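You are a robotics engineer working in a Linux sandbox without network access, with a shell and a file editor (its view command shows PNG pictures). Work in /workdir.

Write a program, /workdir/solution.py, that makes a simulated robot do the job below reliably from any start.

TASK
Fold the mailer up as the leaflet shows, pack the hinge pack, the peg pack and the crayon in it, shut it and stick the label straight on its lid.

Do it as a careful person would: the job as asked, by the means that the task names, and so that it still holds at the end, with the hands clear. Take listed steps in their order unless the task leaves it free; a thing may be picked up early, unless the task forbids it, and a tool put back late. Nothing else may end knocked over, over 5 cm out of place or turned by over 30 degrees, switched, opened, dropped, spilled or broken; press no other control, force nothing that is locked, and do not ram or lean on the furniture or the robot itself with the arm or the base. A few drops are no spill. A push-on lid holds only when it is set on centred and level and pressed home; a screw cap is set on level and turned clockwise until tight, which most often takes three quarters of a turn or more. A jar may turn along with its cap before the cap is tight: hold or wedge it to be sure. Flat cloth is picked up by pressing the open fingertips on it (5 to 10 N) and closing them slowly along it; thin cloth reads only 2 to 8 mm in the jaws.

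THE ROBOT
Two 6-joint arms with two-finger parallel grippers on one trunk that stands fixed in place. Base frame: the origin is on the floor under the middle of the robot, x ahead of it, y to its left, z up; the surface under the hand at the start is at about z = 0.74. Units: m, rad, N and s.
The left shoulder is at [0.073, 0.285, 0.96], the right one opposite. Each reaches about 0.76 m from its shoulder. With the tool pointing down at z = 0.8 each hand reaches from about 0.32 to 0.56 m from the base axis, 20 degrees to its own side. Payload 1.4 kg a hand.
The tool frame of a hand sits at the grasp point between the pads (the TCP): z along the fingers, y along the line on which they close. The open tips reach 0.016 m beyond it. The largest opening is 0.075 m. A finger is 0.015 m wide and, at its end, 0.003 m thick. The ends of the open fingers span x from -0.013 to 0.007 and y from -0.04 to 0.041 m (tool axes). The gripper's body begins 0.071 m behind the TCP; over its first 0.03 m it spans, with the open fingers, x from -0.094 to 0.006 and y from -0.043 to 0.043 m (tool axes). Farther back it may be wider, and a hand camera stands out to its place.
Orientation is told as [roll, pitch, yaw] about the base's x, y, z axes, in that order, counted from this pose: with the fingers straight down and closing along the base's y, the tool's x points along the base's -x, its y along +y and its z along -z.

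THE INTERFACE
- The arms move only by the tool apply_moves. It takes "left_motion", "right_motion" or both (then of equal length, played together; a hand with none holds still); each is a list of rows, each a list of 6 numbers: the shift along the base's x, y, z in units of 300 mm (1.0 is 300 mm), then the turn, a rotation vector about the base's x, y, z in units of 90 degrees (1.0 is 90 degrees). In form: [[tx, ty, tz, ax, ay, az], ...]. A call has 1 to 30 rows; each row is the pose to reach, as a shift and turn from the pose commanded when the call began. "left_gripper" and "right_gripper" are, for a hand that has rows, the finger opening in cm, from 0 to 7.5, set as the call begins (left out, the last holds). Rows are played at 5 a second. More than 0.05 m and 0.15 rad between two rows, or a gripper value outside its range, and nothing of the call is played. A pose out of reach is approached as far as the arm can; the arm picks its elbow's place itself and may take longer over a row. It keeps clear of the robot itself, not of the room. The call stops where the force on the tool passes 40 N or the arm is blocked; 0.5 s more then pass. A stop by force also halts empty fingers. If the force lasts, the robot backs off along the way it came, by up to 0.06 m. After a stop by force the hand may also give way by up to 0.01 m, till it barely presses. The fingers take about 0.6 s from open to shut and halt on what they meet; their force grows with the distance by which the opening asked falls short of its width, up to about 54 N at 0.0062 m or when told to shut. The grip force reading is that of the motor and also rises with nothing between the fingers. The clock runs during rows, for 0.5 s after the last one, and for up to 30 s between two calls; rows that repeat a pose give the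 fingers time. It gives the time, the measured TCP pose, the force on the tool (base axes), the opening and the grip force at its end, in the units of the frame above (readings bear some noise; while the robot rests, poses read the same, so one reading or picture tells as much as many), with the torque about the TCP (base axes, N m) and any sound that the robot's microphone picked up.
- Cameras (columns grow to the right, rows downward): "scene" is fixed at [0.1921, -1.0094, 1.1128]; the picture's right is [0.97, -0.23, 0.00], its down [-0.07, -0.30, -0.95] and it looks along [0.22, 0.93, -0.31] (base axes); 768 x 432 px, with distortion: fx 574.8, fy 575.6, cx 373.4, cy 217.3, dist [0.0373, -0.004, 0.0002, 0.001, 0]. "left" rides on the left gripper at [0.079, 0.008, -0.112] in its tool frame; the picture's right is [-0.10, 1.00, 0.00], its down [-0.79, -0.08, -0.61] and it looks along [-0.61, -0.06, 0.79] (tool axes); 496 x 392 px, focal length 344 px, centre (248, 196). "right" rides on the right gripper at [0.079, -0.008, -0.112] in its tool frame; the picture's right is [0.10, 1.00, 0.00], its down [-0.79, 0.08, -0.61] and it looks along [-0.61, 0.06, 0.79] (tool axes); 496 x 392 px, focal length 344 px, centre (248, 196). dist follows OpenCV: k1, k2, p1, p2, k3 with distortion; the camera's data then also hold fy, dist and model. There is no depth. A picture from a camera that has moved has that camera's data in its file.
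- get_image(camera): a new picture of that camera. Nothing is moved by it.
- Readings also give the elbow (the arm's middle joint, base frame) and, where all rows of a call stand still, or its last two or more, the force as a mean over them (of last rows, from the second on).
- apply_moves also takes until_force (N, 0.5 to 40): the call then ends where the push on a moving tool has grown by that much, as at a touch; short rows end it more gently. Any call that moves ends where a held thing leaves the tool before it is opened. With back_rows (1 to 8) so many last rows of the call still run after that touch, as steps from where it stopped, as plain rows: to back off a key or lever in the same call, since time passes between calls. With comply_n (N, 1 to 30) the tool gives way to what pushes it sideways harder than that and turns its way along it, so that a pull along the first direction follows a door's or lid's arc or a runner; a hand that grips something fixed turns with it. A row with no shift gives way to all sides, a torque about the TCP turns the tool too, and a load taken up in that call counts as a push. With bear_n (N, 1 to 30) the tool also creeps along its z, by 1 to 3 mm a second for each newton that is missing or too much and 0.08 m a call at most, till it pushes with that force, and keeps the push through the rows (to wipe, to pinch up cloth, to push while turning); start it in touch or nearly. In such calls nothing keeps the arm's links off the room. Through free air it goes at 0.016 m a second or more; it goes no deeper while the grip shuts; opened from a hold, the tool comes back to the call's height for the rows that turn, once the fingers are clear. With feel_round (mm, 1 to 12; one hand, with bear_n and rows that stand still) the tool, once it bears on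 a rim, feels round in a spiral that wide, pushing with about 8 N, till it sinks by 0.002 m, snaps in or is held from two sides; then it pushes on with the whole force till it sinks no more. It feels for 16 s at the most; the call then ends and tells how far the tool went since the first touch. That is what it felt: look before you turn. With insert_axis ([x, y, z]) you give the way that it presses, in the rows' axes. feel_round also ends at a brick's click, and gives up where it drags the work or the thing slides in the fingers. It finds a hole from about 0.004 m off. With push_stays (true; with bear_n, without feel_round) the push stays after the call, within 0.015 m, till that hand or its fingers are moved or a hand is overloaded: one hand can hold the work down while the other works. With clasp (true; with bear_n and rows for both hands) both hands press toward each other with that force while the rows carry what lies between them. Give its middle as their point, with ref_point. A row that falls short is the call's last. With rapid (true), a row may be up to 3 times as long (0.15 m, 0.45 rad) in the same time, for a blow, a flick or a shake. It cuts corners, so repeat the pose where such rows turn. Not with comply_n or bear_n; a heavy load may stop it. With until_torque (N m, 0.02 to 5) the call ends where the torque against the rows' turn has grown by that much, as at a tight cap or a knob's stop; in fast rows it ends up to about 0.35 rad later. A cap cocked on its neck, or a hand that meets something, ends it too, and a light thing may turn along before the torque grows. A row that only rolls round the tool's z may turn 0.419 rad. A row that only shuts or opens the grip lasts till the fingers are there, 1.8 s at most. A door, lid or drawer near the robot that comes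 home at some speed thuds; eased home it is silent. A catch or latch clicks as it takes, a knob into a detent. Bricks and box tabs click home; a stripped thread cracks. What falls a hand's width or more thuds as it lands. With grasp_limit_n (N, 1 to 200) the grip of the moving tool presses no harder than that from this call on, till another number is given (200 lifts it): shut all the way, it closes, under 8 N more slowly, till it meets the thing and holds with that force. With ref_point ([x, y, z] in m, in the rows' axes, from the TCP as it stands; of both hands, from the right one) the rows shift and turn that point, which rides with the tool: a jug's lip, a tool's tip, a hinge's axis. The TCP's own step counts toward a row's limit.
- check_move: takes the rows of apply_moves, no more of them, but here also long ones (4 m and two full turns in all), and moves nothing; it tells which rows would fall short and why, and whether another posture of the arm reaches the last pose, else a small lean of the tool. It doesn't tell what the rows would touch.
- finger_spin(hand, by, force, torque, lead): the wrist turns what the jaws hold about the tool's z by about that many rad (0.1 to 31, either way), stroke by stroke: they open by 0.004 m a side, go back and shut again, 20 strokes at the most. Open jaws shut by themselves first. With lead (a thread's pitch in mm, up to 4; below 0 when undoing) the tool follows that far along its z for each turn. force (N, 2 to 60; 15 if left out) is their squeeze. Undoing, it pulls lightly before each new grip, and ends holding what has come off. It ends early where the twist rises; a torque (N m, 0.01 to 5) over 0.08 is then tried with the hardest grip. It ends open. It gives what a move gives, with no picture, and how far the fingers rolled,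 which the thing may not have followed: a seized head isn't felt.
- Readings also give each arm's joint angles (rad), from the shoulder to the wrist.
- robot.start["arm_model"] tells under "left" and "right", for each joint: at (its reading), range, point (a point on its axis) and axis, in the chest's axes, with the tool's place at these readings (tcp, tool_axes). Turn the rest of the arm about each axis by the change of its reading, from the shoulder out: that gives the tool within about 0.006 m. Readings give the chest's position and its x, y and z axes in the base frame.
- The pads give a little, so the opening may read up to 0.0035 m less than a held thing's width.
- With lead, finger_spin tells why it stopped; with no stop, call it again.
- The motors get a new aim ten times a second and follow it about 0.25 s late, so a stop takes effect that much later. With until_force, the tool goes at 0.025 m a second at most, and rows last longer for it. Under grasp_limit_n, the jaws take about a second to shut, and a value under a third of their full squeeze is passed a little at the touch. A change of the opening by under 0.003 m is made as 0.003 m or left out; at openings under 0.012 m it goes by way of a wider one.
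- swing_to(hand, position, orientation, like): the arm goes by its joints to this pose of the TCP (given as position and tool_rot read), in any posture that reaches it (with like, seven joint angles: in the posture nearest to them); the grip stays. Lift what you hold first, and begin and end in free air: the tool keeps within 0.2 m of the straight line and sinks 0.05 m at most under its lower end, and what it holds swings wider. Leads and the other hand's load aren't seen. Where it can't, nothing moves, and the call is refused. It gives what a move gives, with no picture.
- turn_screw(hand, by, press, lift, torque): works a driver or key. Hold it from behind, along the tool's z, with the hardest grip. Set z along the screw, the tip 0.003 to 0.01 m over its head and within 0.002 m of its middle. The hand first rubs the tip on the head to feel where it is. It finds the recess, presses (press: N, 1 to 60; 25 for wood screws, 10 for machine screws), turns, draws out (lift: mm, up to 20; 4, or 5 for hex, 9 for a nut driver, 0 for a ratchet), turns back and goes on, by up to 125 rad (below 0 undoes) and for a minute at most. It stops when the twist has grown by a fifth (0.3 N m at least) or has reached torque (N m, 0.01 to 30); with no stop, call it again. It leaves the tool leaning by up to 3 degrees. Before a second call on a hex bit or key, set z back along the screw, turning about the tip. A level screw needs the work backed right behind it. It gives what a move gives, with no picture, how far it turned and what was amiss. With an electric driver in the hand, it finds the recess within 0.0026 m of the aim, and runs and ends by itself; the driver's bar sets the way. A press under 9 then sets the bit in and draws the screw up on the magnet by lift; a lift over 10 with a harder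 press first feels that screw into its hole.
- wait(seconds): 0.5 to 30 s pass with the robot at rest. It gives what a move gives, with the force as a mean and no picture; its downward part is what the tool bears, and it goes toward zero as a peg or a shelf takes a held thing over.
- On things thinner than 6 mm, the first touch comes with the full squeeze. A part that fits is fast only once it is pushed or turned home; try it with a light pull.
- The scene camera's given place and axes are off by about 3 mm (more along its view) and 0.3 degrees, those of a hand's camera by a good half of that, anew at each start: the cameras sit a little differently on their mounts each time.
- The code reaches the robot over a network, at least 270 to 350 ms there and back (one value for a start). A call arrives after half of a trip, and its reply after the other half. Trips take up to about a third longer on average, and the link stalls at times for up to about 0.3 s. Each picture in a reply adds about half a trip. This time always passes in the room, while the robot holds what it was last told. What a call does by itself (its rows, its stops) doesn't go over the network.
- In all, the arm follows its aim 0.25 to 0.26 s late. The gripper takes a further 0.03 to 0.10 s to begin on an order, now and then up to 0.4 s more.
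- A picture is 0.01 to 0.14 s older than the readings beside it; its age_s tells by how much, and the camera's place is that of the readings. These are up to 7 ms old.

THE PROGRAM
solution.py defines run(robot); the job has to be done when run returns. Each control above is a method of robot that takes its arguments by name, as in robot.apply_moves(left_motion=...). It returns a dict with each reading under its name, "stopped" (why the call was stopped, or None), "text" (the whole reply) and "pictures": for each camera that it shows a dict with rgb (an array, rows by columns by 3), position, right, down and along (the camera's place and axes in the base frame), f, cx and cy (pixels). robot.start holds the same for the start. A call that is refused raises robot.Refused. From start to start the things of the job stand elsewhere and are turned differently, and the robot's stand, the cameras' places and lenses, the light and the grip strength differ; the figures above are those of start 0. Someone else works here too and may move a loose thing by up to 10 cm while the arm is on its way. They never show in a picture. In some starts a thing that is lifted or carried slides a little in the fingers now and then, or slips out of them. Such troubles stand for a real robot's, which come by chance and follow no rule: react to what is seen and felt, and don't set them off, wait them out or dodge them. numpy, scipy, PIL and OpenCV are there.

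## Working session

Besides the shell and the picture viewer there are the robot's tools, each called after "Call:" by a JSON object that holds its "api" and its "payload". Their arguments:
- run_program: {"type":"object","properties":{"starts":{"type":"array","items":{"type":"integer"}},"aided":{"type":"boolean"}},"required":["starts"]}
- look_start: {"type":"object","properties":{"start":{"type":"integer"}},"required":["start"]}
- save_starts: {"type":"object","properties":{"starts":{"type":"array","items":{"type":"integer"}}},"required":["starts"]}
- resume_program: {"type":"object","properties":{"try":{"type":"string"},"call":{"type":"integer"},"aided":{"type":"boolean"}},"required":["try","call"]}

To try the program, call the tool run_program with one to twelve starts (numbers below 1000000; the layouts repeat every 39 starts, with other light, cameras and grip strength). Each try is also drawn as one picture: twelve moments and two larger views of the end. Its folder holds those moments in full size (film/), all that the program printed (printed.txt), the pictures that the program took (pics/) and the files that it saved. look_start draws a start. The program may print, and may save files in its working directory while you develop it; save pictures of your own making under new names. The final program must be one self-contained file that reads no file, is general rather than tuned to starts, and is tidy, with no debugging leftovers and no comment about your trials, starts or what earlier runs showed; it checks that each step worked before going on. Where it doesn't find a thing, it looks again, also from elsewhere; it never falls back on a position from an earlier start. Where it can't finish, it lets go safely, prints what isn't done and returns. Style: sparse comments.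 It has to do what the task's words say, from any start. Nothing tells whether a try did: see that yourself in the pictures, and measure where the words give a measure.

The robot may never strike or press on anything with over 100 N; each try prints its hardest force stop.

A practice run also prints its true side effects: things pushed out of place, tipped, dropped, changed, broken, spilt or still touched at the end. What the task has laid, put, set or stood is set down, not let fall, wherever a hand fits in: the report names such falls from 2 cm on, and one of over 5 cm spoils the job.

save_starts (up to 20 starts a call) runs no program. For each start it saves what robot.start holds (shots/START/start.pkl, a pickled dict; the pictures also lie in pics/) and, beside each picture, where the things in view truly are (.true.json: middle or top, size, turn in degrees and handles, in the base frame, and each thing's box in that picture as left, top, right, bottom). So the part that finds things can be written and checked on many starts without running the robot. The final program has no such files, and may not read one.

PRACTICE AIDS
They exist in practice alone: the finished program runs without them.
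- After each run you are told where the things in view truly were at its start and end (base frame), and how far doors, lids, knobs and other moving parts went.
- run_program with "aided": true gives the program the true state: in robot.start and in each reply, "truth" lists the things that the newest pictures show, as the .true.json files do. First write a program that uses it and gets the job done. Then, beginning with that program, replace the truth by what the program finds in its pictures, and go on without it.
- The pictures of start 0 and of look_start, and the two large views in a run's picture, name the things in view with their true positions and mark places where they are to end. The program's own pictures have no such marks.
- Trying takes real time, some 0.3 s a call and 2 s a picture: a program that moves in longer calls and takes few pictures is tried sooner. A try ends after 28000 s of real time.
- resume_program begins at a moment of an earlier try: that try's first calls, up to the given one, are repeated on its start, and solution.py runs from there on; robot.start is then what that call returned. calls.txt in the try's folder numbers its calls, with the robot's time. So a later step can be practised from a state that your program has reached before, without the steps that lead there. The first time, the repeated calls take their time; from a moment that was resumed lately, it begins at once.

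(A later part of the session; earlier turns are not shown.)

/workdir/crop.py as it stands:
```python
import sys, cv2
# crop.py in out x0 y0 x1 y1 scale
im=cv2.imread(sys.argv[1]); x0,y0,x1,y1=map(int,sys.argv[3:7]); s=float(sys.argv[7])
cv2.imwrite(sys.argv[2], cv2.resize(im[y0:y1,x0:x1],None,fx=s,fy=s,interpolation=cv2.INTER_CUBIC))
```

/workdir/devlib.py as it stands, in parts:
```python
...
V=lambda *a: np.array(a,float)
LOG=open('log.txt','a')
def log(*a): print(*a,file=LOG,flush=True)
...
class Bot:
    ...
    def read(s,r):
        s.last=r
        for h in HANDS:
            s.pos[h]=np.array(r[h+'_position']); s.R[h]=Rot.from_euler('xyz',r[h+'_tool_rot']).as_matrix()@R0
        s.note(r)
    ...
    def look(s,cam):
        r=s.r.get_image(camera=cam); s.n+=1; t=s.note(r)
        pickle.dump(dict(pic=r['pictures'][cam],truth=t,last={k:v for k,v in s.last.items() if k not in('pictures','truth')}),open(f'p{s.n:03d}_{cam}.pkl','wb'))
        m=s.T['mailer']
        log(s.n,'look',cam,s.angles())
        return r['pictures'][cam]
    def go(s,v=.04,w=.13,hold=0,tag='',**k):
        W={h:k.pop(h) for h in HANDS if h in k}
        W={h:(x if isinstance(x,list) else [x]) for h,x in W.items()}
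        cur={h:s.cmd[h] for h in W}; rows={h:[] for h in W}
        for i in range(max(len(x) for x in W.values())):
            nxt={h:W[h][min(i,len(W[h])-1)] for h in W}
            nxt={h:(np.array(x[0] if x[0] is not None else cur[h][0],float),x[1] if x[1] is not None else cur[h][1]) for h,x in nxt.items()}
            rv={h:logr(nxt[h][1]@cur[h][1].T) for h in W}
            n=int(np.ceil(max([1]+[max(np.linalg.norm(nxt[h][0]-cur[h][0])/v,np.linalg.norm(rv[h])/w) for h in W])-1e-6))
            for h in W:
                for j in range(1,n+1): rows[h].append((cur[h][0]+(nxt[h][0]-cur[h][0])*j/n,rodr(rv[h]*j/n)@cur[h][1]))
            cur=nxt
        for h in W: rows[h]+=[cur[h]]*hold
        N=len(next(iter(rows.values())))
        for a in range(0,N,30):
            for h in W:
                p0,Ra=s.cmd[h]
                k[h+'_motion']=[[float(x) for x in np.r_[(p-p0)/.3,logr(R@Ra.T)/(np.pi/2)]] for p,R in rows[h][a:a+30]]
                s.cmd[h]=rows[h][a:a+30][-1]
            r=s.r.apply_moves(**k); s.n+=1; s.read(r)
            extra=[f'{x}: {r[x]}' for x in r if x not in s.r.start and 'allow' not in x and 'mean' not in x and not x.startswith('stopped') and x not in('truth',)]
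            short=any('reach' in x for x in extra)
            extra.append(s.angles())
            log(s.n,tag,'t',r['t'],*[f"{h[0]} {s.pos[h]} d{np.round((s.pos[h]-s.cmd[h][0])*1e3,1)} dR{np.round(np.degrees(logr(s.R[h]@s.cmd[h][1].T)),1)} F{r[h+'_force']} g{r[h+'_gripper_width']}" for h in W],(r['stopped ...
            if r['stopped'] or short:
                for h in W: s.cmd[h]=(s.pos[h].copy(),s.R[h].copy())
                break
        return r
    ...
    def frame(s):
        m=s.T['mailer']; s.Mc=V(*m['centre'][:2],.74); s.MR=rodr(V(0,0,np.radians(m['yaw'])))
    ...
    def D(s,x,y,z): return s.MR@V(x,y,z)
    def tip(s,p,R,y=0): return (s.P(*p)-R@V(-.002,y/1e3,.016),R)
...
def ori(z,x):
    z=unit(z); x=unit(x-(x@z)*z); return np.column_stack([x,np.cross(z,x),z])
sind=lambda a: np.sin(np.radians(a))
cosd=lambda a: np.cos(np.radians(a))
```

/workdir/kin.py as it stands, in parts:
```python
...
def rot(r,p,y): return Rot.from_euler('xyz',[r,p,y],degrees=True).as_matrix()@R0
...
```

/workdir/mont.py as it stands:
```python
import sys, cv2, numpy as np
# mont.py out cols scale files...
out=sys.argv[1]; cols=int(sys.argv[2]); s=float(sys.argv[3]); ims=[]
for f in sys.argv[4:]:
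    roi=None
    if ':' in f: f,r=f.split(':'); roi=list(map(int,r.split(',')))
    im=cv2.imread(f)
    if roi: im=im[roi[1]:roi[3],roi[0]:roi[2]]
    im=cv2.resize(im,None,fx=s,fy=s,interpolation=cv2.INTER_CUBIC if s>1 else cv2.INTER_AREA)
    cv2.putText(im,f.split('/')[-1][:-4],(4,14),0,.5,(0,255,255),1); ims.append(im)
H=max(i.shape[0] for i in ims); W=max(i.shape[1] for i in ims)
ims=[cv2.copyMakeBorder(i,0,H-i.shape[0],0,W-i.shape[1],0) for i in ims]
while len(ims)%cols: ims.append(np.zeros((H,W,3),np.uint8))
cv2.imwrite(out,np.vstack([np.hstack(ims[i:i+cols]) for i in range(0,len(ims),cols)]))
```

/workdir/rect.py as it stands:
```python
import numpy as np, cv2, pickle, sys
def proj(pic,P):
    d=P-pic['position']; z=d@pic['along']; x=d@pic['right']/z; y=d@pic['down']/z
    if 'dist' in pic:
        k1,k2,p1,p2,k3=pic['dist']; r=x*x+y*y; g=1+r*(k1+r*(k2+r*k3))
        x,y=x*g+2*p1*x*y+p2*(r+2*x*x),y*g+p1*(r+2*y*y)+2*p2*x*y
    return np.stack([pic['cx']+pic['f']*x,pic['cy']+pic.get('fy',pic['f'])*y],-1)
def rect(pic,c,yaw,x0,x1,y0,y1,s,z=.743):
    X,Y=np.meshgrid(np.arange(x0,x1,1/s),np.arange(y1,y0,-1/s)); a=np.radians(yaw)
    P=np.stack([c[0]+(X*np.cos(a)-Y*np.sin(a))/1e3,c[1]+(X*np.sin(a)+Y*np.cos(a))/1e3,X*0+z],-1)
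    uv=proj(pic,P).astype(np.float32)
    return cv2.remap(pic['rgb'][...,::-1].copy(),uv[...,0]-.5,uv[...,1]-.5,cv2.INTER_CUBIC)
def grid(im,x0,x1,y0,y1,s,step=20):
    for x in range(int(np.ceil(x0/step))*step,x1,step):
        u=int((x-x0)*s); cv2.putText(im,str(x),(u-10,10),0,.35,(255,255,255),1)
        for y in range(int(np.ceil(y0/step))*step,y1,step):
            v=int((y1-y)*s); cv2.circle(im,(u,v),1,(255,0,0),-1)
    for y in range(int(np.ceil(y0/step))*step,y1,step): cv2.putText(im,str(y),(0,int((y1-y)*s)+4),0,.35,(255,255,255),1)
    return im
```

Call:
{"api": "run_program", "payload": {"starts": [36], "aided": true}}

```text
start 36: the program ran to its end; ended at 113 s after 43 calls; force stops 0; side effects: none; picture: runs/009_start36/film.png
truly, at the start (base frame, m): mailer middle [0.348, 0.011, 0.741], turned -83.0 degrees; hinge pack middle [0.46, 0.251, 0.75], turned -120.0 degrees; mailer inside top [0.352, 0.012, 0.743], turned -83.0 degrees; peg pack middle [0.359, 0.314, 0.749], turned 60.0 degrees; crayon middle [0.468, -0.382, 0.749], turned -22.0 degrees; label middle [0.588, -0.335, 0.815], turned -99.0 degrees; mailer left outer wall middle [0.332, 0.138, 0.741], turned to -0.0 degrees (shut 90.0, open 0.0); mailer left wall top middle [0.328, 0.17, 0.741], turned to 0.0 degrees (shut 90.0, open 0.0); mailer left front ear middle [0.252, 0.119, 0.741], turned to -0.0 degrees (shut 90.0, open 0.0); mailer left inner wall middle [0.324, 0.202, 0.741], turned to 0.0 degrees (shut 90.0, open 0.0); mailer left back ear middle [0.414, 0.139, 0.741], turned to 0.0 degrees (shut 90.0, open 0.0); mailer front wall middle [0.266, 0.001, 0.741], turned to -0.0 degrees (shut 90.0, open 0.0); mailer right front ear middle [0.281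, -0.116, 0.741], turned to -0.0 degrees (shut 90.0, open 0.0); mailer right wall top middle [0.367, -0.147, 0.741], turned to 0.0 degrees (shut 90.0, open 0.0); mailer right outer wall middle [0.363, -0.115, 0.741], turned to -0.0 degrees (shut 90.0, open 0.0); mailer right inner wall middle [0.371, -0.179, 0.741], turned to 0.0 degrees (shut 90.0, open 0.0)
truly, at the end (base frame, m): mailer middle [0.348, 0.01, 0.741], turned -83.0 degrees; hinge pack middle [0.46, 0.251, 0.75], turned -120.0 degrees; mailer inside top [0.352, 0.011, 0.743], turned -83.0 degrees; peg pack middle [0.359, 0.314, 0.749], turned 60.0 degrees; crayon middle [0.468, -0.382, 0.749], turned -22.0 degrees; label middle [0.588, -0.335, 0.815], turned -99.0 degrees; mailer right front ear middle [0.278, -0.094, 0.765], turned to 88.0 degrees (shut 90.0, open 0.0); mailer left outer wall middle [0.333, 0.137, 0.742], turned to 0.0 degrees (shut 90.0, open 0.0); mailer right outer wall middle [0.363, -0.116, 0.742], turned to 0.0 degrees (shut 90.0, open 0.0); mailer front wall middle [0.265, 0.001, 0.741], turned to -0.0 degrees (shut 90.0, open 0.0); mailer right wall top middle [0.366, -0.148, 0.742], turned to -0.0 degrees (shut 90.0, open 0.0); mailer left front ear middle [0.253, 0.119, 0.742], turned to 0.0 degrees (shut 90.0, open 0.0); mailer left wall top middle [0.329, 0.169, 0.742], turned to -0.0 degrees (shut 90.0, open 0.0); mailer left back ear middle [0.415, 0.138, 0.742], turned to 0.0 degrees (shut 90.0, open 0.0); mailer back wall middle [0.43, 0.02, 0.741], turned to -0.0 degrees (shut 90.0, open 0.0); mailer right inner wall middle [0.37, -0.18, 0.741], turned to 0.0 degrees (shut 90.0, open 0.0)
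truly, parts that move: mailer left outer wall turns from 90 (shut) to 0 (open) degrees: -0 at the start, -0 to -0 on the way, 0 at the end; mailer left wall top turns from 90 (shut) to 0 (open) degrees: 0 at the start, 0 to 0 on the way, -0 at the end; mailer left front ear turns from 90 (shut) to 0 (open) degrees: -0 at the start, -0 to -0 on the way, 0 at the end; mailer left inner wall turns from 90 (shut) to 0 (open) degrees: 0 at the start, 0 to 0 on the way, -0 at the end; mailer left back ear turns from 90 (shut) to 0 (open) degrees: 0 at the start, 0 to 0 on the way, 0 at the end; mailer front wall turns from 90 (shut) to 0 (open) degrees: -0 at the start, -0 to -0 on the way, -0 at the end; mailer right front ear turns from 90 (shut) to 0 (open) degrees: -0 at the start, -0 to 165.7 on the way, 88 at the end; mailer right wall top turns from 90 (shut) to 0 (open) degrees: 0 at the start, 0 to 0 on the way, -0 at the end
```

```bash
cd /workdir; ./lg | sed 's/M\[0.34., 0.01.*, 0.741\] -83.0 t0//'
```

```text
/workdir/runs/009_start36
1  t 1.7 l [0.3204 0.0543 0.8165] d[-0.2  1.   1.4] dR[ 0.1 -0.6  0.1] F[0.9, -0.5, 0.6] g0.0 r [ 0.2884 -0.1461  0.8175] d[1.4 2.2 2.4] dR[ 0.4 -0.1 -0. ] F[-0.7, 1.3, 1.5] g0.075   
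2  t 3.8 l [0.3214 0.0519 0.758 ] d[ 0.8 -1.4 18.9] dR[-1.1  0.6  0.3] F[-2.0, 4.9, 14.3] g0.0   
3  t 5.5 r [ 0.282  -0.1143  0.7885] d[-0.7 -0.7 -0.1] dR[-0.8  0.2 -0.3] F[1.3, 0.3, -0.6] g0.075   
4  t 7.2 r [ 0.2834 -0.1126  0.7587] d[0.7 1.  2.1] dR[-0.3 -0.1 -0.3] F[-1.4, -0.3, 0.7] g0.075   
5 look right  
6 push t 10.1 r [ 0.2796 -0.1005  0.7603] d[  1.  -20.7   2.7] dR[-4.   0.1  0.1] F[0.8, -4.8, 3.6] g0.075   rfe=5
7 up10 t 12.2 r [ 0.2789 -0.0991  0.7689] d[  0.4 -20.   -4.2] dR[-4.4 -0.   0.3] F[1.6, -2.7, -0.8] g0.075   rfe=14
8 up20 t 13.6 r [ 0.2784 -0.0969  0.777 ] d[  0.2 -20.   -4.3] dR[-4.4  0.1  0.2] F[1.5, -4.1, 0.3] g0.075   rfe=24
9 up25 t 15.0 r [ 0.2783 -0.095   0.7803] d[  0.3 -19.7  -5. ] dR[-4.5  0.1  0.2] F[0.7, -3.2, -0.5] g0.075   rfe=28
10 up30 t 16.3 r [ 0.2777 -0.093   0.7845] d[ -0.1 -19.7  -4.6] dR[-4.3  0.   0.2] F[-0.2, -3.5, 0.1] g0.075   rfe=34
11 up35 t 17.6 r [ 0.2774 -0.0897  0.7893] d[ -0.1 -18.6  -3.4] dR[-4.3 -0.   0.3] F[1.0, -3.3, 0.4] g0.075   rfe=40
12 up40 t 18.9 r [ 0.2771 -0.0868  0.7923] d[ -0.1 -18.3  -3.8] dR[-4.3 -0.   0.2] F[0.2, -2.2, 1.5] g0.075   rfe=45
13 up50 t 20.4 r [ 0.2763 -0.08    0.799 ] d[ -0.1 -17.5  -3.1] dR[-4.  -0.2  0.1] F[0.1, -1.7, 0.5] g0.075   rfe=56
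14  t 23.7 r [ 0.2857 -0.1251  0.769 ] d[ 1.7 -1.1  1.1] dR[-0.3 -0.3 -0.1] F[0.0, -0.8, 1.2] g0.075   rfe=26
15 look right  rfe=26
16 under t 26.1 r [ 0.281  -0.102   0.7723] d[-0.1 -1.8  1.4] dR[ 0.1  0.  -0. ] F[0.0, -1.0, 0.3] g0.075   rfe=26
17 look right  rfe=26
18 arc45 t 28.6 r [ 0.2781 -0.0917  0.7865] d[-1.5 -2.9 -4.1] dR[-0.3  0.4 -0. ] F[0.8, -0.4, -0.9] g0.075   rfe=43
19 back t 30.3 r [ 0.2804 -0.098   0.7734] d[-0.2 -1.7  1.3] dR[-0.5  0.2 -0.3] F[0.0, -0.7, 0.8] g0.075   rfe=29
20 look right  rfe=29
21 arc70 t 33.4 r [ 0.2768 -0.0824  0.795 ] d[-1.5 -4.9 -4.3] dR[-0.8  0.3 -0.1] F[0.3, -2.1, -0.4] g0.075   rfe=57
22 back t 35.5 r [ 0.28   -0.0982  0.7733] d[-0.6 -1.9  1.2] dR[-0.7 -0.1 -0.3] F[-0.4, -0.7, 0.4] g0.075   rfe=29
23 look right  rfe=29
24 arc90 t 38.8 r [ 0.2753 -0.0711  0.799 ] d[-1.6 -4.6 -3.4] dR[-1.   0.5 -0.1] F[-0.3, -1.5, -0.6] g0.075   rfe=72
25 back t 41.1 r [ 0.2822 -0.0968  0.7736] d[ 1.6 -0.5  1.5] dR[-0.4 -0.2 -0.3] F[-1.6, -1.9, 0.6] g0.075   rfe=35
26 look right  rfe=35
27 arc120 t 44.9 r [ 0.2736 -0.0547  0.7989] d[-1.3 -5.  -0.5] dR[-1.   0.3 -0.2] F[-0.4, -1.6, 0.7] g0.075   rfe=102
28 back t 47.7 r [ 0.2817 -0.0949  0.7731] d[1.1 1.4 1. ] dR[-0.3 -0.1 -0.3] F[0.1, 1.2, 0.6] g0.075   rfe=52
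29 look right  rfe=52
30 arc150 t 52.2 r [ 0.2725 -0.0404  0.7912] d[-0.7 -3.8  2.7] dR[-0.5  0.2 -0.1] F[-1.2, -1.5, 0.9] g0.075   rfe=136
31 back t 55.3 r [ 0.2823 -0.0951  0.7728] d[1.7 1.2 0.7] dR[-0.3 -0.1 -0.3] F[-0.2, -0.2, -0.1] g0.075   rfe=71
32 look right  rfe=71
33 arc175 t 60.4 r [ 0.2709 -0.0328  0.7792] d[-1.7 -1.7  4. ] dR[-0.1  0.3 -0. ] F[-0.2, -1.0, 1.1] g0.075   rfe=166
34 back t 63.9 r [ 0.2822 -0.0957  0.7736] d[1.6 0.6 1.5] dR[-0.3 -0.1 -0.3] F[0.5, 0.5, 0.6] g0.075   rfe=88
35 look right  rfe=88
36 look right  rfe=88
37 look right  rfe=88
38  t 109.0 l [0.3188 0.0532 0.8741] d[-1.8 -0.1 -1. ] dR[-0.4  0.8 -0.1] F[0.8, -0.6, -0.9] g0.0 r [ 0.2823 -0.1186  0.8847] d[-0.9 -0.5 -3.2] dR[-0.5  0.2 -0.3] F[-0.3, 0.5, -1.0] g0.075   rfe=88
39  t 111.5 l [0.331  0.0752 0.9093] d[  1.    5.2 -40.7] dR[-6.2  5.7 52.1] F[0.1, -0.4, -0.1] g0.0748 r [ 0.2946 -0.0862  0.9065] d[-35.4 -66.2 -23.5] dR[7.1 3.2 2.9] F[0.4, 0.0, 0.1] g0.075 stopped in row 9 (left hand): the arm was blocked (hand on the othe
40 look left  rfe=88
41 look scene  rfe=88
```

```bash
cd /workdir
cat > solution.py <<'E'
import sys; sys.path.insert(0,'/workdir')
from devlib import *
def run(robot):
    b=Bot(robot); b.frame()
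    RL=ori(b.D(.35,0,-1),b.D(0,-1,0))
    b.go(left=b.tip((-40,-20,60),RL),left_gripper=0,right_gripper=7.5,right=b.tip((156,-78,60),RL))
    b.go(left=b.tip((-40,-20,-16),RL),v=.015)
    ang=lambda: b.T['mailer right front ear']['now']
    tp=lambda p: b.tip(p,RR,-37.5)
    def arc(a,r=33): return tp((95+r*cosd(a)+3*sind(a),-78,1.5+r*sind(a)-3*cosd(a)))
    out=[]
    for tilt,pre in ((4,22),(0,22),(8,26)):
        RR=ori(b.D(-sind(tilt),0,-cosd(tilt)),b.D(0,-1,0))
        b.go(right=[tp((154,-78,30))])
        b.go(right=tp((154,-78,-2)),v=.01); b.look('right')
        b.go(right=tp((140-pre,-78,-1)),v=.005,tag='push')
        b.go(right=[tp((95+49*cosd(a)-4-pre,-78,6+49*sind(a))) for a in (10,20,30,40,50)],v=.004,tag='up')
        out.append(f'lift {tilt} {ang():.0f}')
        if ang()>30: break
    RR=ori(b.D(-sind(20),0,-cosd(20)),b.D(0,-1,0))
    b.go(right=[tp((150,-78,45)),tp((158,-78,10))],v=.01); out.append(f'>{ang():.0f}')
    b.go(right=tp((132,-78,5)),v=.005,tag='under'); b.look('right')
    for top,w in ((110,0),(110,0),(110,10),(175,0),(175,0),(190,10)):
        b.go(right=[arc(a,33) for a in range(15,top+1,10)]+[arc(top,33)],tag=f'arc{top}')
        if w: b.read(robot.wait(seconds=w))
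        a1=ang()
        b.go(right=[arc(a,33) for a in range(top,9,-15)]+[arc(10,33)],tag='back'); out.append(f'{a1:.0f}>{ang():.0f}')
    print(*out,sep=', ')
E
```

```text
(no output)
```

Call:
{"api": "run_program", "payload": {"starts": [75,25,16,28], "aided": true}}

```text
start 75: the program ran to its end; ended at 82 s after 24 calls; force stops 0; side effects: sp box is still touched; picture: runs/010_start75/film.png
truly, at the start (base frame, m): mailer middle [0.348, 0.011, 0.741], turned -83.0 degrees; hinge pack middle [0.46, 0.251, 0.75], turned -120.0 degrees; mailer inside top [0.352, 0.012, 0.743], turned -83.0 degrees; peg pack middle [0.359, 0.314, 0.749], turned 60.0 degrees; crayon middle [0.468, -0.382, 0.749], turned -22.0 degrees; label middle [0.588, -0.335, 0.815], turned -99.0 degrees; mailer left outer wall middle [0.332, 0.138, 0.741], turned to -0.0 degrees (shut 90.0, open 0.0); mailer left wall top middle [0.328, 0.17, 0.741], turned to 0.0 degrees (shut 90.0, open 0.0); mailer left front ear middle [0.252, 0.119, 0.741], turned to -0.0 degrees (shut 90.0, open 0.0); mailer left inner wall middle [0.324, 0.202, 0.741], turned to 0.0 degrees (shut 90.0, open 0.0); mailer left back ear middle [0.414, 0.139, 0.741], turned to 0.0 degrees (shut 90.0, open 0.0); mailer front wall middle [0.266, 0.001, 0.741], turned to -0.0 degrees (shut 90.0, open 0.0); mailer back wall middle [0.43, 0.021, 0.741], turned to -0.0 degrees (shut 90.0, open 0.0); mailer right front ear middle [0.281, -0.116, 0.741], turned to -0.0 degrees (shut 90.0, open 0.0); mailer right wall top middle [0.367, -0.147, 0.741], turned to 0.0 degrees (shut 90.0, open 0.0); mailer right outer wall middle [0.363, -0.115, 0.741], turned to -0.0 degrees (shut 90.0,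 open 0.0)
truly, at the end (base frame, m): mailer middle [0.347, 0.01, 0.741], turned -84.0 degrees; hinge pack middle [0.46, 0.251, 0.75], turned -120.0 degrees; mailer inside top [0.351, 0.011, 0.743], turned -84.0 degrees; peg pack middle [0.359, 0.314, 0.749], turned 60.0 degrees; crayon middle [0.468, -0.382, 0.749], turned -22.0 degrees; label middle [0.588, -0.335, 0.815], turned -99.0 degrees; mailer right front ear middle [0.276, -0.088, 0.765], turned to 103.6 degrees (shut 90.0, open 0.0); mailer front wall middle [0.265, 0.001, 0.741], turned to -0.0 degrees (shut 90.0, open 0.0); mailer left outer wall middle [0.333, 0.137, 0.742], turned to 0.0 degrees (shut 90.0, open 0.0); mailer right outer wall middle [0.361, -0.117, 0.741], turned to 0.0 degrees (shut 90.0, open 0.0); mailer left front ear middle [0.253, 0.119, 0.742], turned to 0.0 degrees (shut 90.0, open 0.0); mailer right wall top middle [0.364, -0.149, 0.742], turned to -0.0 degrees (shut 90.0, open 0.0); mailer back wall middle [0.43, 0.019, 0.741], turned to -0.0 degrees (shut 90.0, open 0.0); mailer left wall top middle [0.33, 0.169, 0.742], turned to -0.0 degrees (shut 90.0, open 0.0); mailer right inner wall middle [0.368, -0.18, 0.742], turned to 0.0 degrees (shut 90.0, open 0.0); mailer left back ear middle [0.415, 0.137, 0.742], turned to 0.0 degrees (shut 90.0, open 0.0)
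truly, parts that move: mailer left outer wall turns from 90 (shut) to 0 (open) degrees: -0 at the start, -0 to -0 on the way, 0 at the end; mailer left wall top turns from 90 (shut) to 0 (open) degrees: 0 at the start, 0 to 0 on the way, -0 at the end; mailer left front ear turns from 90 (shut) to 0 (open) degrees: -0 at the start, -0 to -0 on the way, 0 at the end; mailer left inner wall turns from 90 (shut) to 0 (open) degrees: 0 at the start, 0 to 0 on the way, -0 at the end; mailer left back ear turns from 90 (shut) to 0 (open) degrees: 0 at the start, 0 to 0 on the way, 0 at the end; mailer front wall turns from 90 (shut) to 0 (open) degrees: -0 at the start, -0 to -0 on the way, -0 at the end; mailer back wall turns from 90 (shut) to 0 (open) degrees: -0 at the start, -0 to -0 on the way, -0 at the end; mailer right front ear turns from 90 (shut) to 0 (open) degrees: -0 at the start, -0 to 172 on the way, 103.6 at the end
lift 4 56, >26, 88>44, 91>47, 94>54, 169>89, 169>94, 172>104

start 25: the program ran to its end; ended at 103 s after 34 calls; force stops 0; side effects: sp box is still touched; picture: runs/010_start25/film.png
truly, at the start (base frame, m): mailer middle [0.401, -0.025, 0.741], turned -102.0 degrees; hinge pack middle [0.4, 0.317, 0.75], turned -66.0 degrees; mailer inside top [0.405, -0.026, 0.743], turned -102.0 degrees; peg pack middle [0.509, 0.283, 0.749], turned 38.0 degrees; crayon middle [0.332, -0.349, 0.749], turned -53.0 degrees; label middle [0.552, -0.335, 0.815], turned -100.0 degrees; mailer right wall top middle [0.368, -0.182, 0.741], turned to 0.0 degrees (shut 90.0, open 0.0); mailer right inner wall middle [0.361, -0.213, 0.741], turned to 0.0 degrees (shut 90.0, open 0.0); mailer left front ear middle [0.346,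 0.108, 0.741], turned to -0.0 degrees (shut 90.0, open 0.0); mailer right outer wall middle [0.375, -0.15, 0.741], turned to -0.0 degrees (shut 90.0, open 0.0); mailer right back ear middle [0.456, -0.158, 0.741], turned to 0.0 degrees (shut 90.0, open 0.0); mailer right front ear middle [0.297, -0.124, 0.741], turned to -0.0 degrees (shut 90.0, open 0.0); mailer left outer wall middle [0.428, 0.099, 0.741], turned to -0.0 degrees (shut 90.0, open 0.0); mailer left wall top middle [0.435, 0.131, 0.741], turned to 0.0 degrees (shut 90.0, open 0.0); mailer front wall middle [0.32, -0.008, 0.741], turned to 0.0 degrees (shut 90.0, open 0.0); mailer left inner wall middle [0.441, 0.162, 0.741], turned to 0.0 degrees (shut 90.0, open 0.0)
truly, at the end (base frame, m): mailer middle [0.401, -0.022, 0.741], turned -105.0 degrees; hinge pack middle [0.4, 0.317, 0.75], turned -66.0 degrees; mailer inside top [0.405, -0.023, 0.743], turned -105.0 degrees; peg pack middle [0.509, 0.283, 0.749], turned 38.0 degrees; crayon middle [0.332, -0.349, 0.749], turned -53.0 degrees; label middle [0.552, -0.335, 0.815], turned -100.0 degrees; mailer right front ear middle [0.291, -0.115, 0.742], turned to 0.0 degrees (shut 90.0, open 0.0); mailer front wall middle [0.322, 0.0, 0.741], turned to 0.0 degrees (shut 90.0, open 0.0); mailer right outer wall middle [0.368, -0.145, 0.741], turned to 0.0 degrees (shut 90.0, open 0.0); mailer left outer wall middle [0.435, 0.101, 0.742], turned to 0.0 degrees (shut 90.0, open 0.0); mailer right wall top middle [0.359, -0.176, 0.742], turned to -0.0 degrees (shut 90.0, open 0.0); mailer left front ear middle [0.354, 0.114, 0.742], turned to 0.0 degrees (shut 90.0, open 0.0); mailer back wall middle [0.482, -0.044, 0.741], turned to -0.0 degrees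 (shut 90.0, open 0.0); mailer right inner wall middle [0.351, -0.207, 0.741], turned to 0.0 degrees (shut 90.0, open 0.0); mailer left wall top middle [0.444, 0.132, 0.742], turned to -0.0 degrees (shut 90.0, open 0.0); mailer left back ear middle [0.512, 0.071, 0.742], turned to 0.0 degrees (shut 90.0, open 0.0)
truly, parts that move: mailer right wall top turns from 90 (shut) to 0 (open) degrees: 0 at the start, 0 to 0 on the way, -0 at the end; mailer right inner wall turns from 90 (shut) to 0 (open) degrees: 0 at the start, 0 to 0 on the way, 0 at the end; mailer left front ear turns from 90 (shut) to 0 (open) degrees: -0 at the start, -0 to -0 on the way, 0 at the end; mailer right outer wall turns from 90 (shut) to 0 (open) degrees: -0 at the start, -0 to -0 on the way, 0 at the end; mailer right back ear turns from 90 (shut) to 0 (open) degrees: 0 at the start, 0 to 0 on the way, 0 at the end; mailer right front ear turns from 90 (shut) to 0 (open) degrees: -0 at the start, -0 to 4.3 on the way, 0 at the end; mailer left outer wall turns from 90 (shut) to 0 (open) degrees: -0 at the start, -0 to -0 on the way, 0 at the end; mailer left wall top turns from 90 (shut) to 0 (open) degrees: 0 at the start, 0 to 0 on the way, -0 at the end
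lift 4 0, lift 0 0, lift 8 0, >0, 0>0, 0>0, 0>0, 0>0, 0>0, 0>0

start 16: the program ran to its end; ended at 83 s after 24 calls; force stops 0; side effects: sp box is still touched; picture: runs/010_start16/film.png
truly, at the start (base frame, m): mailer middle [0.315, -0.03, 0.741], turned -87.0 degrees; hinge pack middle [0.414, 0.279, 0.75], turned -88.0 degrees; mailer inside top [0.319, -0.03, 0.743], turned -87.0 degrees; peg pack middle [0.301, 0.314, 0.749], turned -92.0 degrees; crayon middle [0.527, -0.201, 0.749], turned -146.0 degrees; label middle [0.365, -0.317, 0.815], turned -120.0 degrees; mailer right outer wall middle [0.322, -0.157, 0.741], turned to -0.0 degrees (shut 90.0, open 0.0); mailer right wall top middle [0.324, -0.19, 0.741], turned to 0.0 degrees (shut 90.0, open 0.0); mailer right front ear middle [0.24, -0.153, 0.741], turned to -0.0 degrees (shut 90.0, open 0.0); mailer left wall top middle [0.307, 0.13, 0.741], turned to 0.0 degrees (shut 90.0, open 0.0); mailer left outer wall middle [0.308, 0.097, 0.741], turned to -0.0 degrees (shut 90.0, open 0.0); mailer right inner wall middle [0.325, -0.221, 0.741], turned to 0.0 degrees (shut 90.0, open 0.0); mailer right back ear middle [0.403, -0.144, 0.741], turned to 0.0 degrees (shut 90.0, open 0.0); mailer left inner wall middle [0.305, 0.161, 0.741], turned to 0.0 degrees (shut 90.0, open 0.0); mailer left back ear middle [0.39, 0.093, 0.741], turned to 0.0 degrees (shut 90.0, open 0.0); mailer front wall middle [0.233, -0.034, 0.741], turned to -0.0 degrees (shut 90.0, open 0.0)
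truly, at the end (base frame, m): mailer middle [0.315, -0.032, 0.741], turned -88.0 degrees; hinge pack middle [0.414, 0.279, 0.75], turned -88.0 degrees; mailer inside top [0.319, -0.032, 0.743], turned -88.0 degrees; peg pack middle [0.301, 0.314, 0.749], turned -92.0 degrees; crayon middle [0.527, -0.201, 0.749], turned -146.0 degrees; label middle [0.365, -0.317, 0.815], turned -120.0 degrees; mailer right front ear middle [0.236, -0.124, 0.765], turned to 103.5 degrees (shut 90.0, open 0.0); mailer front wall middle [0.232, -0.035, 0.742], turned to 0.0 degrees (shut 90.0, open 0.0); mailer left outer wall middle [0.31, 0.095, 0.742], turned to 0.0 degrees (shut 90.0, open 0.0); mailer right outer wall middle [0.319, -0.16, 0.742], turned to 0.0 degrees (shut 90.0, open 0.0); mailer left front ear middle [0.229, 0.083, 0.742], turned to 0.0 degrees (shut 90.0, open 0.0); mailer right wall top middle [0.32, -0.192, 0.742], turned to -0.0 degrees (shut 90.0, open 0.0); mailer back wall middle [0.398, -0.029, 0.741], turned to -0.0 degrees (shut 90.0, open 0.0); mailer left wall top middle [0.309, 0.128, 0.742], turned to -0.0 degrees (shut 90.0, open 0.0); mailer left back ear middle [0.392, 0.089, 0.742], turned to 0.0 degrees (shut 90.0, open 0.0); mailer right inner wall middle [0.321, -0.224, 0.742], turned to -0.0 degrees (shut 90.0, open 0.0)
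truly, parts that move: mailer right outer wall turns from 90 (shut) to 0 (open) degrees: -0 at the start, -0 to -0 on the way, 0 at the end; mailer right wall top turns from 90 (shut) to 0 (open) degrees: 0 at the start, 0 to 0 on the way, -0 at the end; mailer right front ear turns from 90 (shut) to 0 (open) degrees: -0 at the start, -0 to 172 on the way, 103.5 at the end; mailer left wall top turns from 90 (shut) to 0 (open) degrees: 0 at the start, 0 to 0 on the way, -0 at the end; mailer left outer wall turns from 90 (shut) to 0 (open) degrees: -0 at the start, -0 to -0 on the way, 0 at the end; mailer right inner wall turns from 90 (shut) to 0 (open) degrees: 0 at the start, 0 to 0 on the way, -0 at the end; mailer right back ear turns from 90 (shut) to 0 (open) degrees: 0 at the start, 0 to 0 on the way, 0 at the end; mailer left inner wall turns from 90 (shut) to 0 (open) degrees: 0 at the start, 0 to 0 on the way, -0 at the end
lift 4 54, >25, 88>44, 92>48, 93>54, 163>86, 167>92, 172>104

start 28: the program crashed; ended at 15 s after 7 calls; force stops 0; side effects: sp box is still touched; picture: runs/010_start28/film.png
truly, at the start (base frame, m): mailer middle [0.334, -0.019, 0.741], turned -103.0 degrees; hinge pack middle [0.294, 0.314, 0.75], turned 79.0 degrees; mailer inside top [0.338, -0.02, 0.743], turned -103.0 degrees; peg pack middle [0.408, 0.299, 0.749], turned -9.0 degrees; crayon middle [0.388, -0.303, 0.749], turned -20.0 degrees; label middle [0.501, -0.337, 0.815], turned -118.0 degrees; mailer left front ear middle [0.282, 0.115, 0.741], turned to -0.0 degrees (shut 90.0, open 0.0); mailer left wall top middle [0.371, 0.136, 0.741], turned to 0.0 degrees (shut 90.0, open 0.0); mailer left outer wall middle [0.363, 0.105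, 0.741], turned to -0.0 degrees (shut 90.0, open 0.0); mailer left inner wall middle [0.378, 0.167, 0.741], turned to 0.0 degrees (shut 90.0, open 0.0); mailer front wall middle [0.254, 0.0, 0.741], turned to 0.0 degrees (shut 90.0, open 0.0); mailer left back ear middle [0.441, 0.078, 0.741], turned to 0.0 degrees (shut 90.0, open 0.0); mailer back wall middle [0.415, -0.038, 0.741], turned to -0.0 degrees (shut 90.0, open 0.0); mailer right inner wall middle [0.29, -0.206, 0.741], turned to 0.0 degrees (shut 90.0, open 0.0); mailer left lid wing middle [0.52, 0.048, 0.741], turned to 0.0 degrees (shut 90.0, open 0.0); label feeder middle [0.534, -0.355, 0.777], turned -118.0 degrees
truly, at the end (base frame, m): mailer middle [0.334, -0.019, 0.741], turned -103.0 degrees; hinge pack middle [0.294, 0.314, 0.75], turned 79.0 degrees; mailer inside top [0.338, -0.02, 0.743], turned -103.0 degrees; peg pack middle [0.408, 0.299, 0.749], turned -9.0 degrees; crayon middle [0.388, -0.303, 0.749], turned -20.0 degrees; label middle [0.501, -0.337, 0.815], turned -118.0 degrees; mailer front wall middle [0.254, 0.0, 0.741], turned to 0.0 degrees (shut 90.0, open 0.0); mailer right front ear middle [0.227, -0.116, 0.741], turned to -0.0 degrees (shut 90.0, open 0.0); mailer left outer wall middle [0.363, 0.105, 0.742], turned to 0.0 degrees (shut 90.0, open 0.0); mailer left front ear middle [0.282, 0.115, 0.742], turned to 0.0 degrees (shut 90.0, open 0.0); mailer back wall middle [0.415, -0.038, 0.741], turned to -0.0 degrees (shut 90.0, open 0.0); mailer left wall top middle [0.371, 0.136, 0.742], turned to -0.0 degrees (shut 90.0, open 0.0); mailer right outer wall middle [0.305, -0.143, 0.742], turned to 0.0 degrees (shut 90.0, open 0.0); mailer left back ear middle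 [0.441, 0.077, 0.742], turned to 0.0 degrees (shut 90.0, open 0.0); mailer right wall top middle [0.297, -0.175, 0.742], turned to -0.0 degrees (shut 90.0, open 0.0); mailer left inner wall middle [0.378, 0.167, 0.742], turned to -0.0 degrees (shut 90.0, open 0.0)
truly, parts that move: mailer left front ear turns from 90 (shut) to 0 (open) degrees: -0 at the start, -0 to -0 on the way, 0 at the end; mailer left wall top turns from 90 (shut) to 0 (open) degrees: 0 at the start, 0 to 0 on the way, -0 at the end; mailer left outer wall turns from 90 (shut) to 0 (open) degrees: -0 at the start, -0 to -0 on the way, 0 at the end; mailer left inner wall turns from 90 (shut) to 0 (open) degrees: 0 at the start, 0 to 0 on the way, -0 at the end; mailer front wall turns from 90 (shut) to 0 (open) degrees: 0 at the start, 0 to 0 on the way, 0 at the end; mailer left back ear turns from 90 (shut) to 0 (open) degrees: 0 at the start, 0 to 0 on the way, 0 at the end; mailer back wall turns from 90 (shut) to 0 (open) degrees: -0 at the start, -0 to -0 on the way, -0 at the end; mailer right inner wall turns from 90 (shut) to 0 (open) degrees: 0 at the start, 0 to 0 on the way, -0 at the end
Traceback (most recent call last):
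  File "solution.py", line 18, in run
    out.append(f'lift {tilt} {ang():.0f}')
                              ~~~^^
  File "solution.py", line 8, in <lambda>
    ang=lambda: b.T['mailer right front ear']['now']
                ~~~^^^^^^^^^^^^^^^^^^^^^^^^^^
KeyError: 'mailer right front ear'
```

```bash
cd /workdir; ls -l --time-style=full-iso runs/*/log.txt runs/*/solution.py | tail -8
```

```text
-rw-r--r-- 1 agent agent 3064 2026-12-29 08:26:24.398689345 +0000 runs/010_start16/log.txt
-rw-r--r-- 1 agent agent 1488 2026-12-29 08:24:19.679747663 +0000 runs/010_start16/solution.py
-rw-r--r-- 1 agent agent 4196 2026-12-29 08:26:44.043445282 +0000 runs/010_start25/log.txt
-rw-r--r-- 1 agent agent 1488 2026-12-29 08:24:18.935635323 +0000 runs/010_start25/solution.py
-rw-r--r-- 1 agent agent  950 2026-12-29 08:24:38.860603663 +0000 runs/010_start28/log.txt
-rw-r--r-- 1 agent agent 1488 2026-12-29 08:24:19.341126146 +0000 runs/010_start28/solution.py
-rw-r--r-- 1 agent agent 3035 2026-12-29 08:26:19.924599125 +0000 runs/010_start75/log.txt
-rw-r--r-- 1 agent agent 1488 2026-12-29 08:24:19.510192202 +0000 runs/010_start75/solution.py
```

```bash
cd /workdir; cut -c1-200 runs/010_start25/log.txt | head -17; cd runs/010_start25/pics; f=($(ls *_right.png)); python3 /workdir/mont.py /workdir/v/a.png 3 2 ${f[1]}:60,60,310,220 ${f[2]}:60,60,310,220 ${f[3]}:60,60,310,220
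```

```text
1  t 1.7 l [0.3867 0.0253 0.817 ] d[-2.2  1.4  1.9] dR[0.2 0.  0. ] F[-4.3, 1.4, 0.2] g0.0 r [ 0.2909 -0.1555  0.8178] d[-0.5  0.3  2.7] dR[ 0.4 -0.1  0. ] F[0.1, -0.6, 1.1] g0.0749  M[0.401, -0.025, 
2  t 3.8 l [0.3894 0.022  0.7588] d[ 0.5 -1.9 19.7] dR[-0.6  0.2  0.1] F[0.3, 1.2, 6.1] g0.0  M[0.401, -0.025, 0.741] -102.0 t0 
3  t 5.4 r [ 0.297  -0.1254  0.7877] d[-1.3 -1.9 -0.9] dR[-0.5  0.5  0.1] F[-0.7, -0.2, 0.6] g0.0749  M[0.401, -0.025, 0.741] -102.0 t0 
4  t 7.1 r [ 0.2987 -0.123   0.7593] d[0.4 0.5 2.7] dR[-0.2 -0.1  0.2] F[1.0, -0.9, 4.7] g0.0749  M[0.401, -0.025, 0.741] -102.0 t0 
5 look right M[0.401, -0.025, 0.741] -102.0 t0 
6 push t 10.1 r [ 0.2977 -0.113   0.7606] d[ -8.1 -24.7   3. ] dR[-4.9  1.8  0.1] F[-1.9, -5.2, 3.7] g0.0749  M[0.402, -0.025, 0.741] -103.0 t0 rfe=4
7 up t 14.3 r [ 0.3111 -0.075   0.7986] d[ 1.7 -3.8 -3.5] dR[-1.  -0.5  0.1] F[-0.1, 0.3, -0.3] g0.0749  M[0.402, -0.023, 0.741] -104.0 t0 
8  t 15.5 r [ 0.2969 -0.1217  0.7848] d[-1.6  0.6 -1.2] dR[ 0.1  0.4 -0.1] F[0.1, 0.6, 0.5] g0.0749  M[0.402, -0.023, 0.741] -104.0 t0 
9  t 17.2 r [ 0.2985 -0.1208  0.7585] d[-0.   1.5  4.5] dR[ 0.5 -0.1 -0.1] F[-0.3, -0.5, 2.2] g0.0749  M[0.402, -0.023, 0.741] -104.0 t0 
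10 look right M[0.402, -0.023, 0.741] -104.0 t0 
11 push t 20.3 r [ 0.3022 -0.1006  0.7617] d[ -3.8 -13.5   6.7] dR[-2.5  0.8  0.5] F[-0.9, -0.9, 0.5] g0.0749  M[0.402, -0.023, 0.741] -104.0 t0 
12 up t 24.4 r [ 0.3108 -0.0739  0.7961] d[ 1.1 -3.9 -3.4] dR[-0.8 -0.5 -0. ] F[-0.1, -0.4, -0.3] g0.0749  M[0.402, -0.023, 0.741] -104.0 t0 
13  t 25.7 r [ 0.2982 -0.1247  0.789 ] d[ 0.2  0.2 -2.1] dR[-0.6  0.3 -0.4] F[0.8, 0.3, 0.2] g0.0749  M[0.402, -0.023, 0.741] -104.0 t0 
14  t 27.4 r [ 0.2991 -0.1247  0.7614] d[1.1 0.2 2.3] dR[-0.5 -0.3 -0.3] F[0.6, -1.0, 4.9] g0.0749  M[0.402, -0.023, 0.741] -104.0 t0 
15 look right M[0.402, -0.023, 0.741] -104.0 t0 
16 push t 30.6 r [ 0.2986 -0.1113  0.759 ] d[ -7.7 -25.6  -1.1] dR[-5.2  1.5  0.2] F[-1.2, -5.3, 4.1] g0.0749  M[0.402, -0.023, 0.741] -104.0 t0 
17 up t 34.6 r [ 0.3112 -0.0729  0.801 ] d[ 1.3 -4.3 -3.6] dR[-0.8 -0.2 -0.1] F[0.1, -0.9, -0.5] g0.0749  M[0.401, -0.022, 0.741] -105.0 t0 
```

View /workdir/v/a.png

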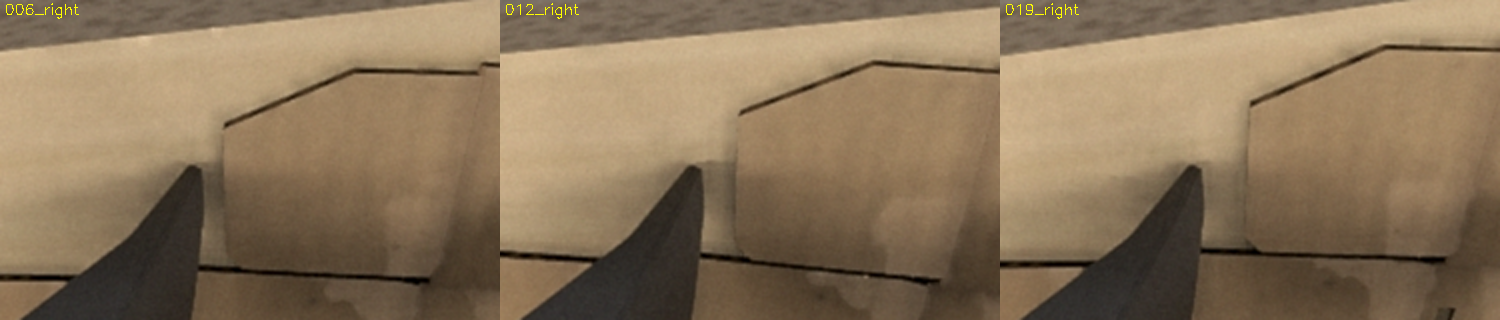

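```bash
cd /workdir; python3 - <<'E'
from rect import *
from kin import *
ims=[]
for s,h in ((13,'right'),(1,'left')):
    S=pickle.load(open(f'shots/{s}/start.pkl','rb')); pic=S['pictures']['scene']
    p=np.array(S[h+'_position']); sg=-1 if h=='right' else 1
    # plane through the near finger: tool x (to the right), tool z (down)
    x0,x1,z0,z1,sc=-130,120,-230,30,3.5
    X,Z=np.meshgrid(np.arange(x0,x1,1/sc),np.arange(z0,z1,1/sc))
    P=p+np.stack([-X,X*0+sg*39,-Z],-1)/1e3
    uv=proj(pic,P).astype(np.float32)
    im=cv2.remap(pic['rgb'][...,::-1].copy(),uv[...,0]-.5,uv[...,1]-.5,cv2.INTER_CUBIC)
    im=(255*(im/255.)**.55).astype(np.uint8)
    for x in range(-120,120,20):
        cv2.putText(im,str(x),(int((x-x0)*sc)-10,10),0,.4,(0,255,255),1)
        for z in range(-220,30,20): cv2.circle(im,(int((x-x0)*sc),int((z-z0)*sc)),1,(0,0,255),-1)
    for z in range(-220,30,20): cv2.putText(im,str(z),(0,int((z-z0)*sc)+4),0,.4,(0,255,255),1)
    ims.append(im)
cv2.imwrite('v/a.png',np.hstack(ims))
E
```

```text
(no output)
```

View /workdir/v/a.png

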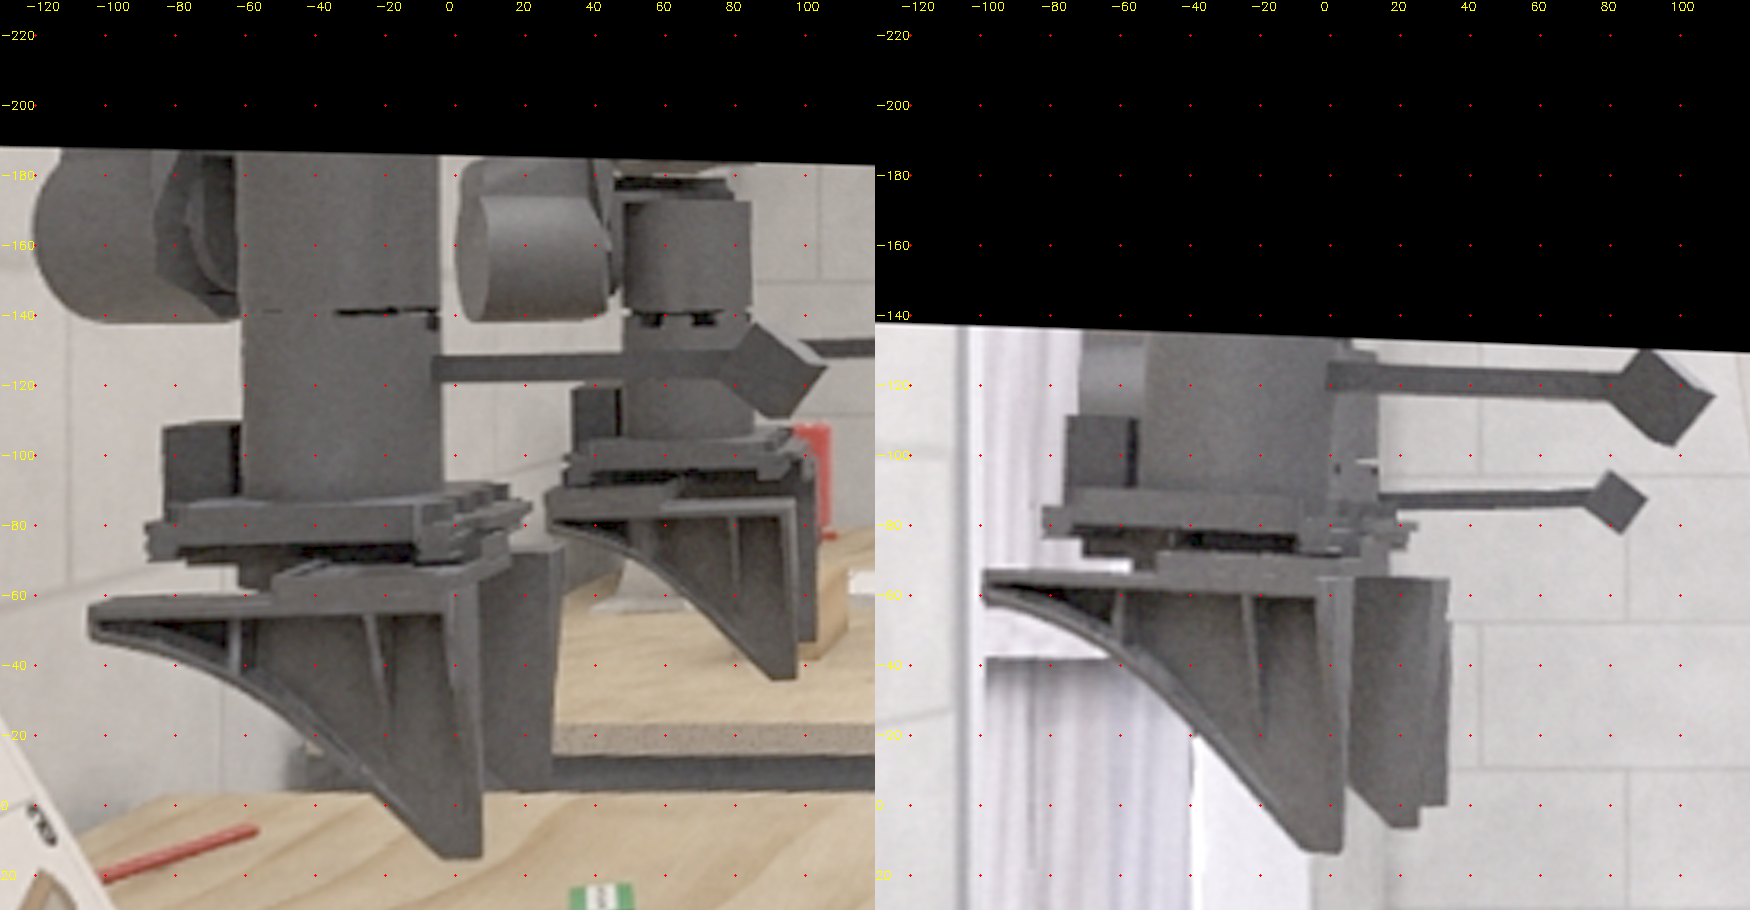

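```bash
cd /workdir; python3 - <<'E'
s=open('devlib.py').read()
s=s.replace("r=s.r.apply_moves(**k); s.n+=1; s.read(r)","r=s.r.apply_moves(**k); s.n+=1; s.read(r)\n            pickle.dump(dict(n=s.n,tag=tag,cmd=dict(s.cmd),r={x:y for x,y in r.items() if x not in('pictures','text')}),REC); REC.flush()")
s=s.replace("LOG=open('log.txt','a')","LOG=open('log.txt','a'); REC=open('rec.pkl','ab')")
open('devlib.py','w').write(s)
E
cat > solution.py <<'E'
import sys; sys.path.insert(0,'/workdir')
from devlib import *
def run(robot):
    b=Bot(robot); b.frame()
    pickle.dump(robot.start['arm_model'],open('am.pkl','wb'))
    for yaw,lean in ((0,0),(60,20)):
        RL=rot(-lean,0,-yaw); RR=rot(lean,-10,yaw)
        b.go(left=b.tip((-90,-20,60),RL),left_gripper=0,right_gripper=0,right=b.tip((90,30,60),RR))
        for d in [(0,0,-10),(0,0,-22),(15,0,-22),(-15,0,-22),(0,20,-22),(0,-20,-22),(0,0,-22),(0,0,20)]:
            b.go(left=b.tip(V(-90,-20,0)+V(-d[0],d[1],d[2]),RL),right=b.tip(V(90,30,0)+d,RR),v=.015,hold=3)
E
```

```text
(no output)
```

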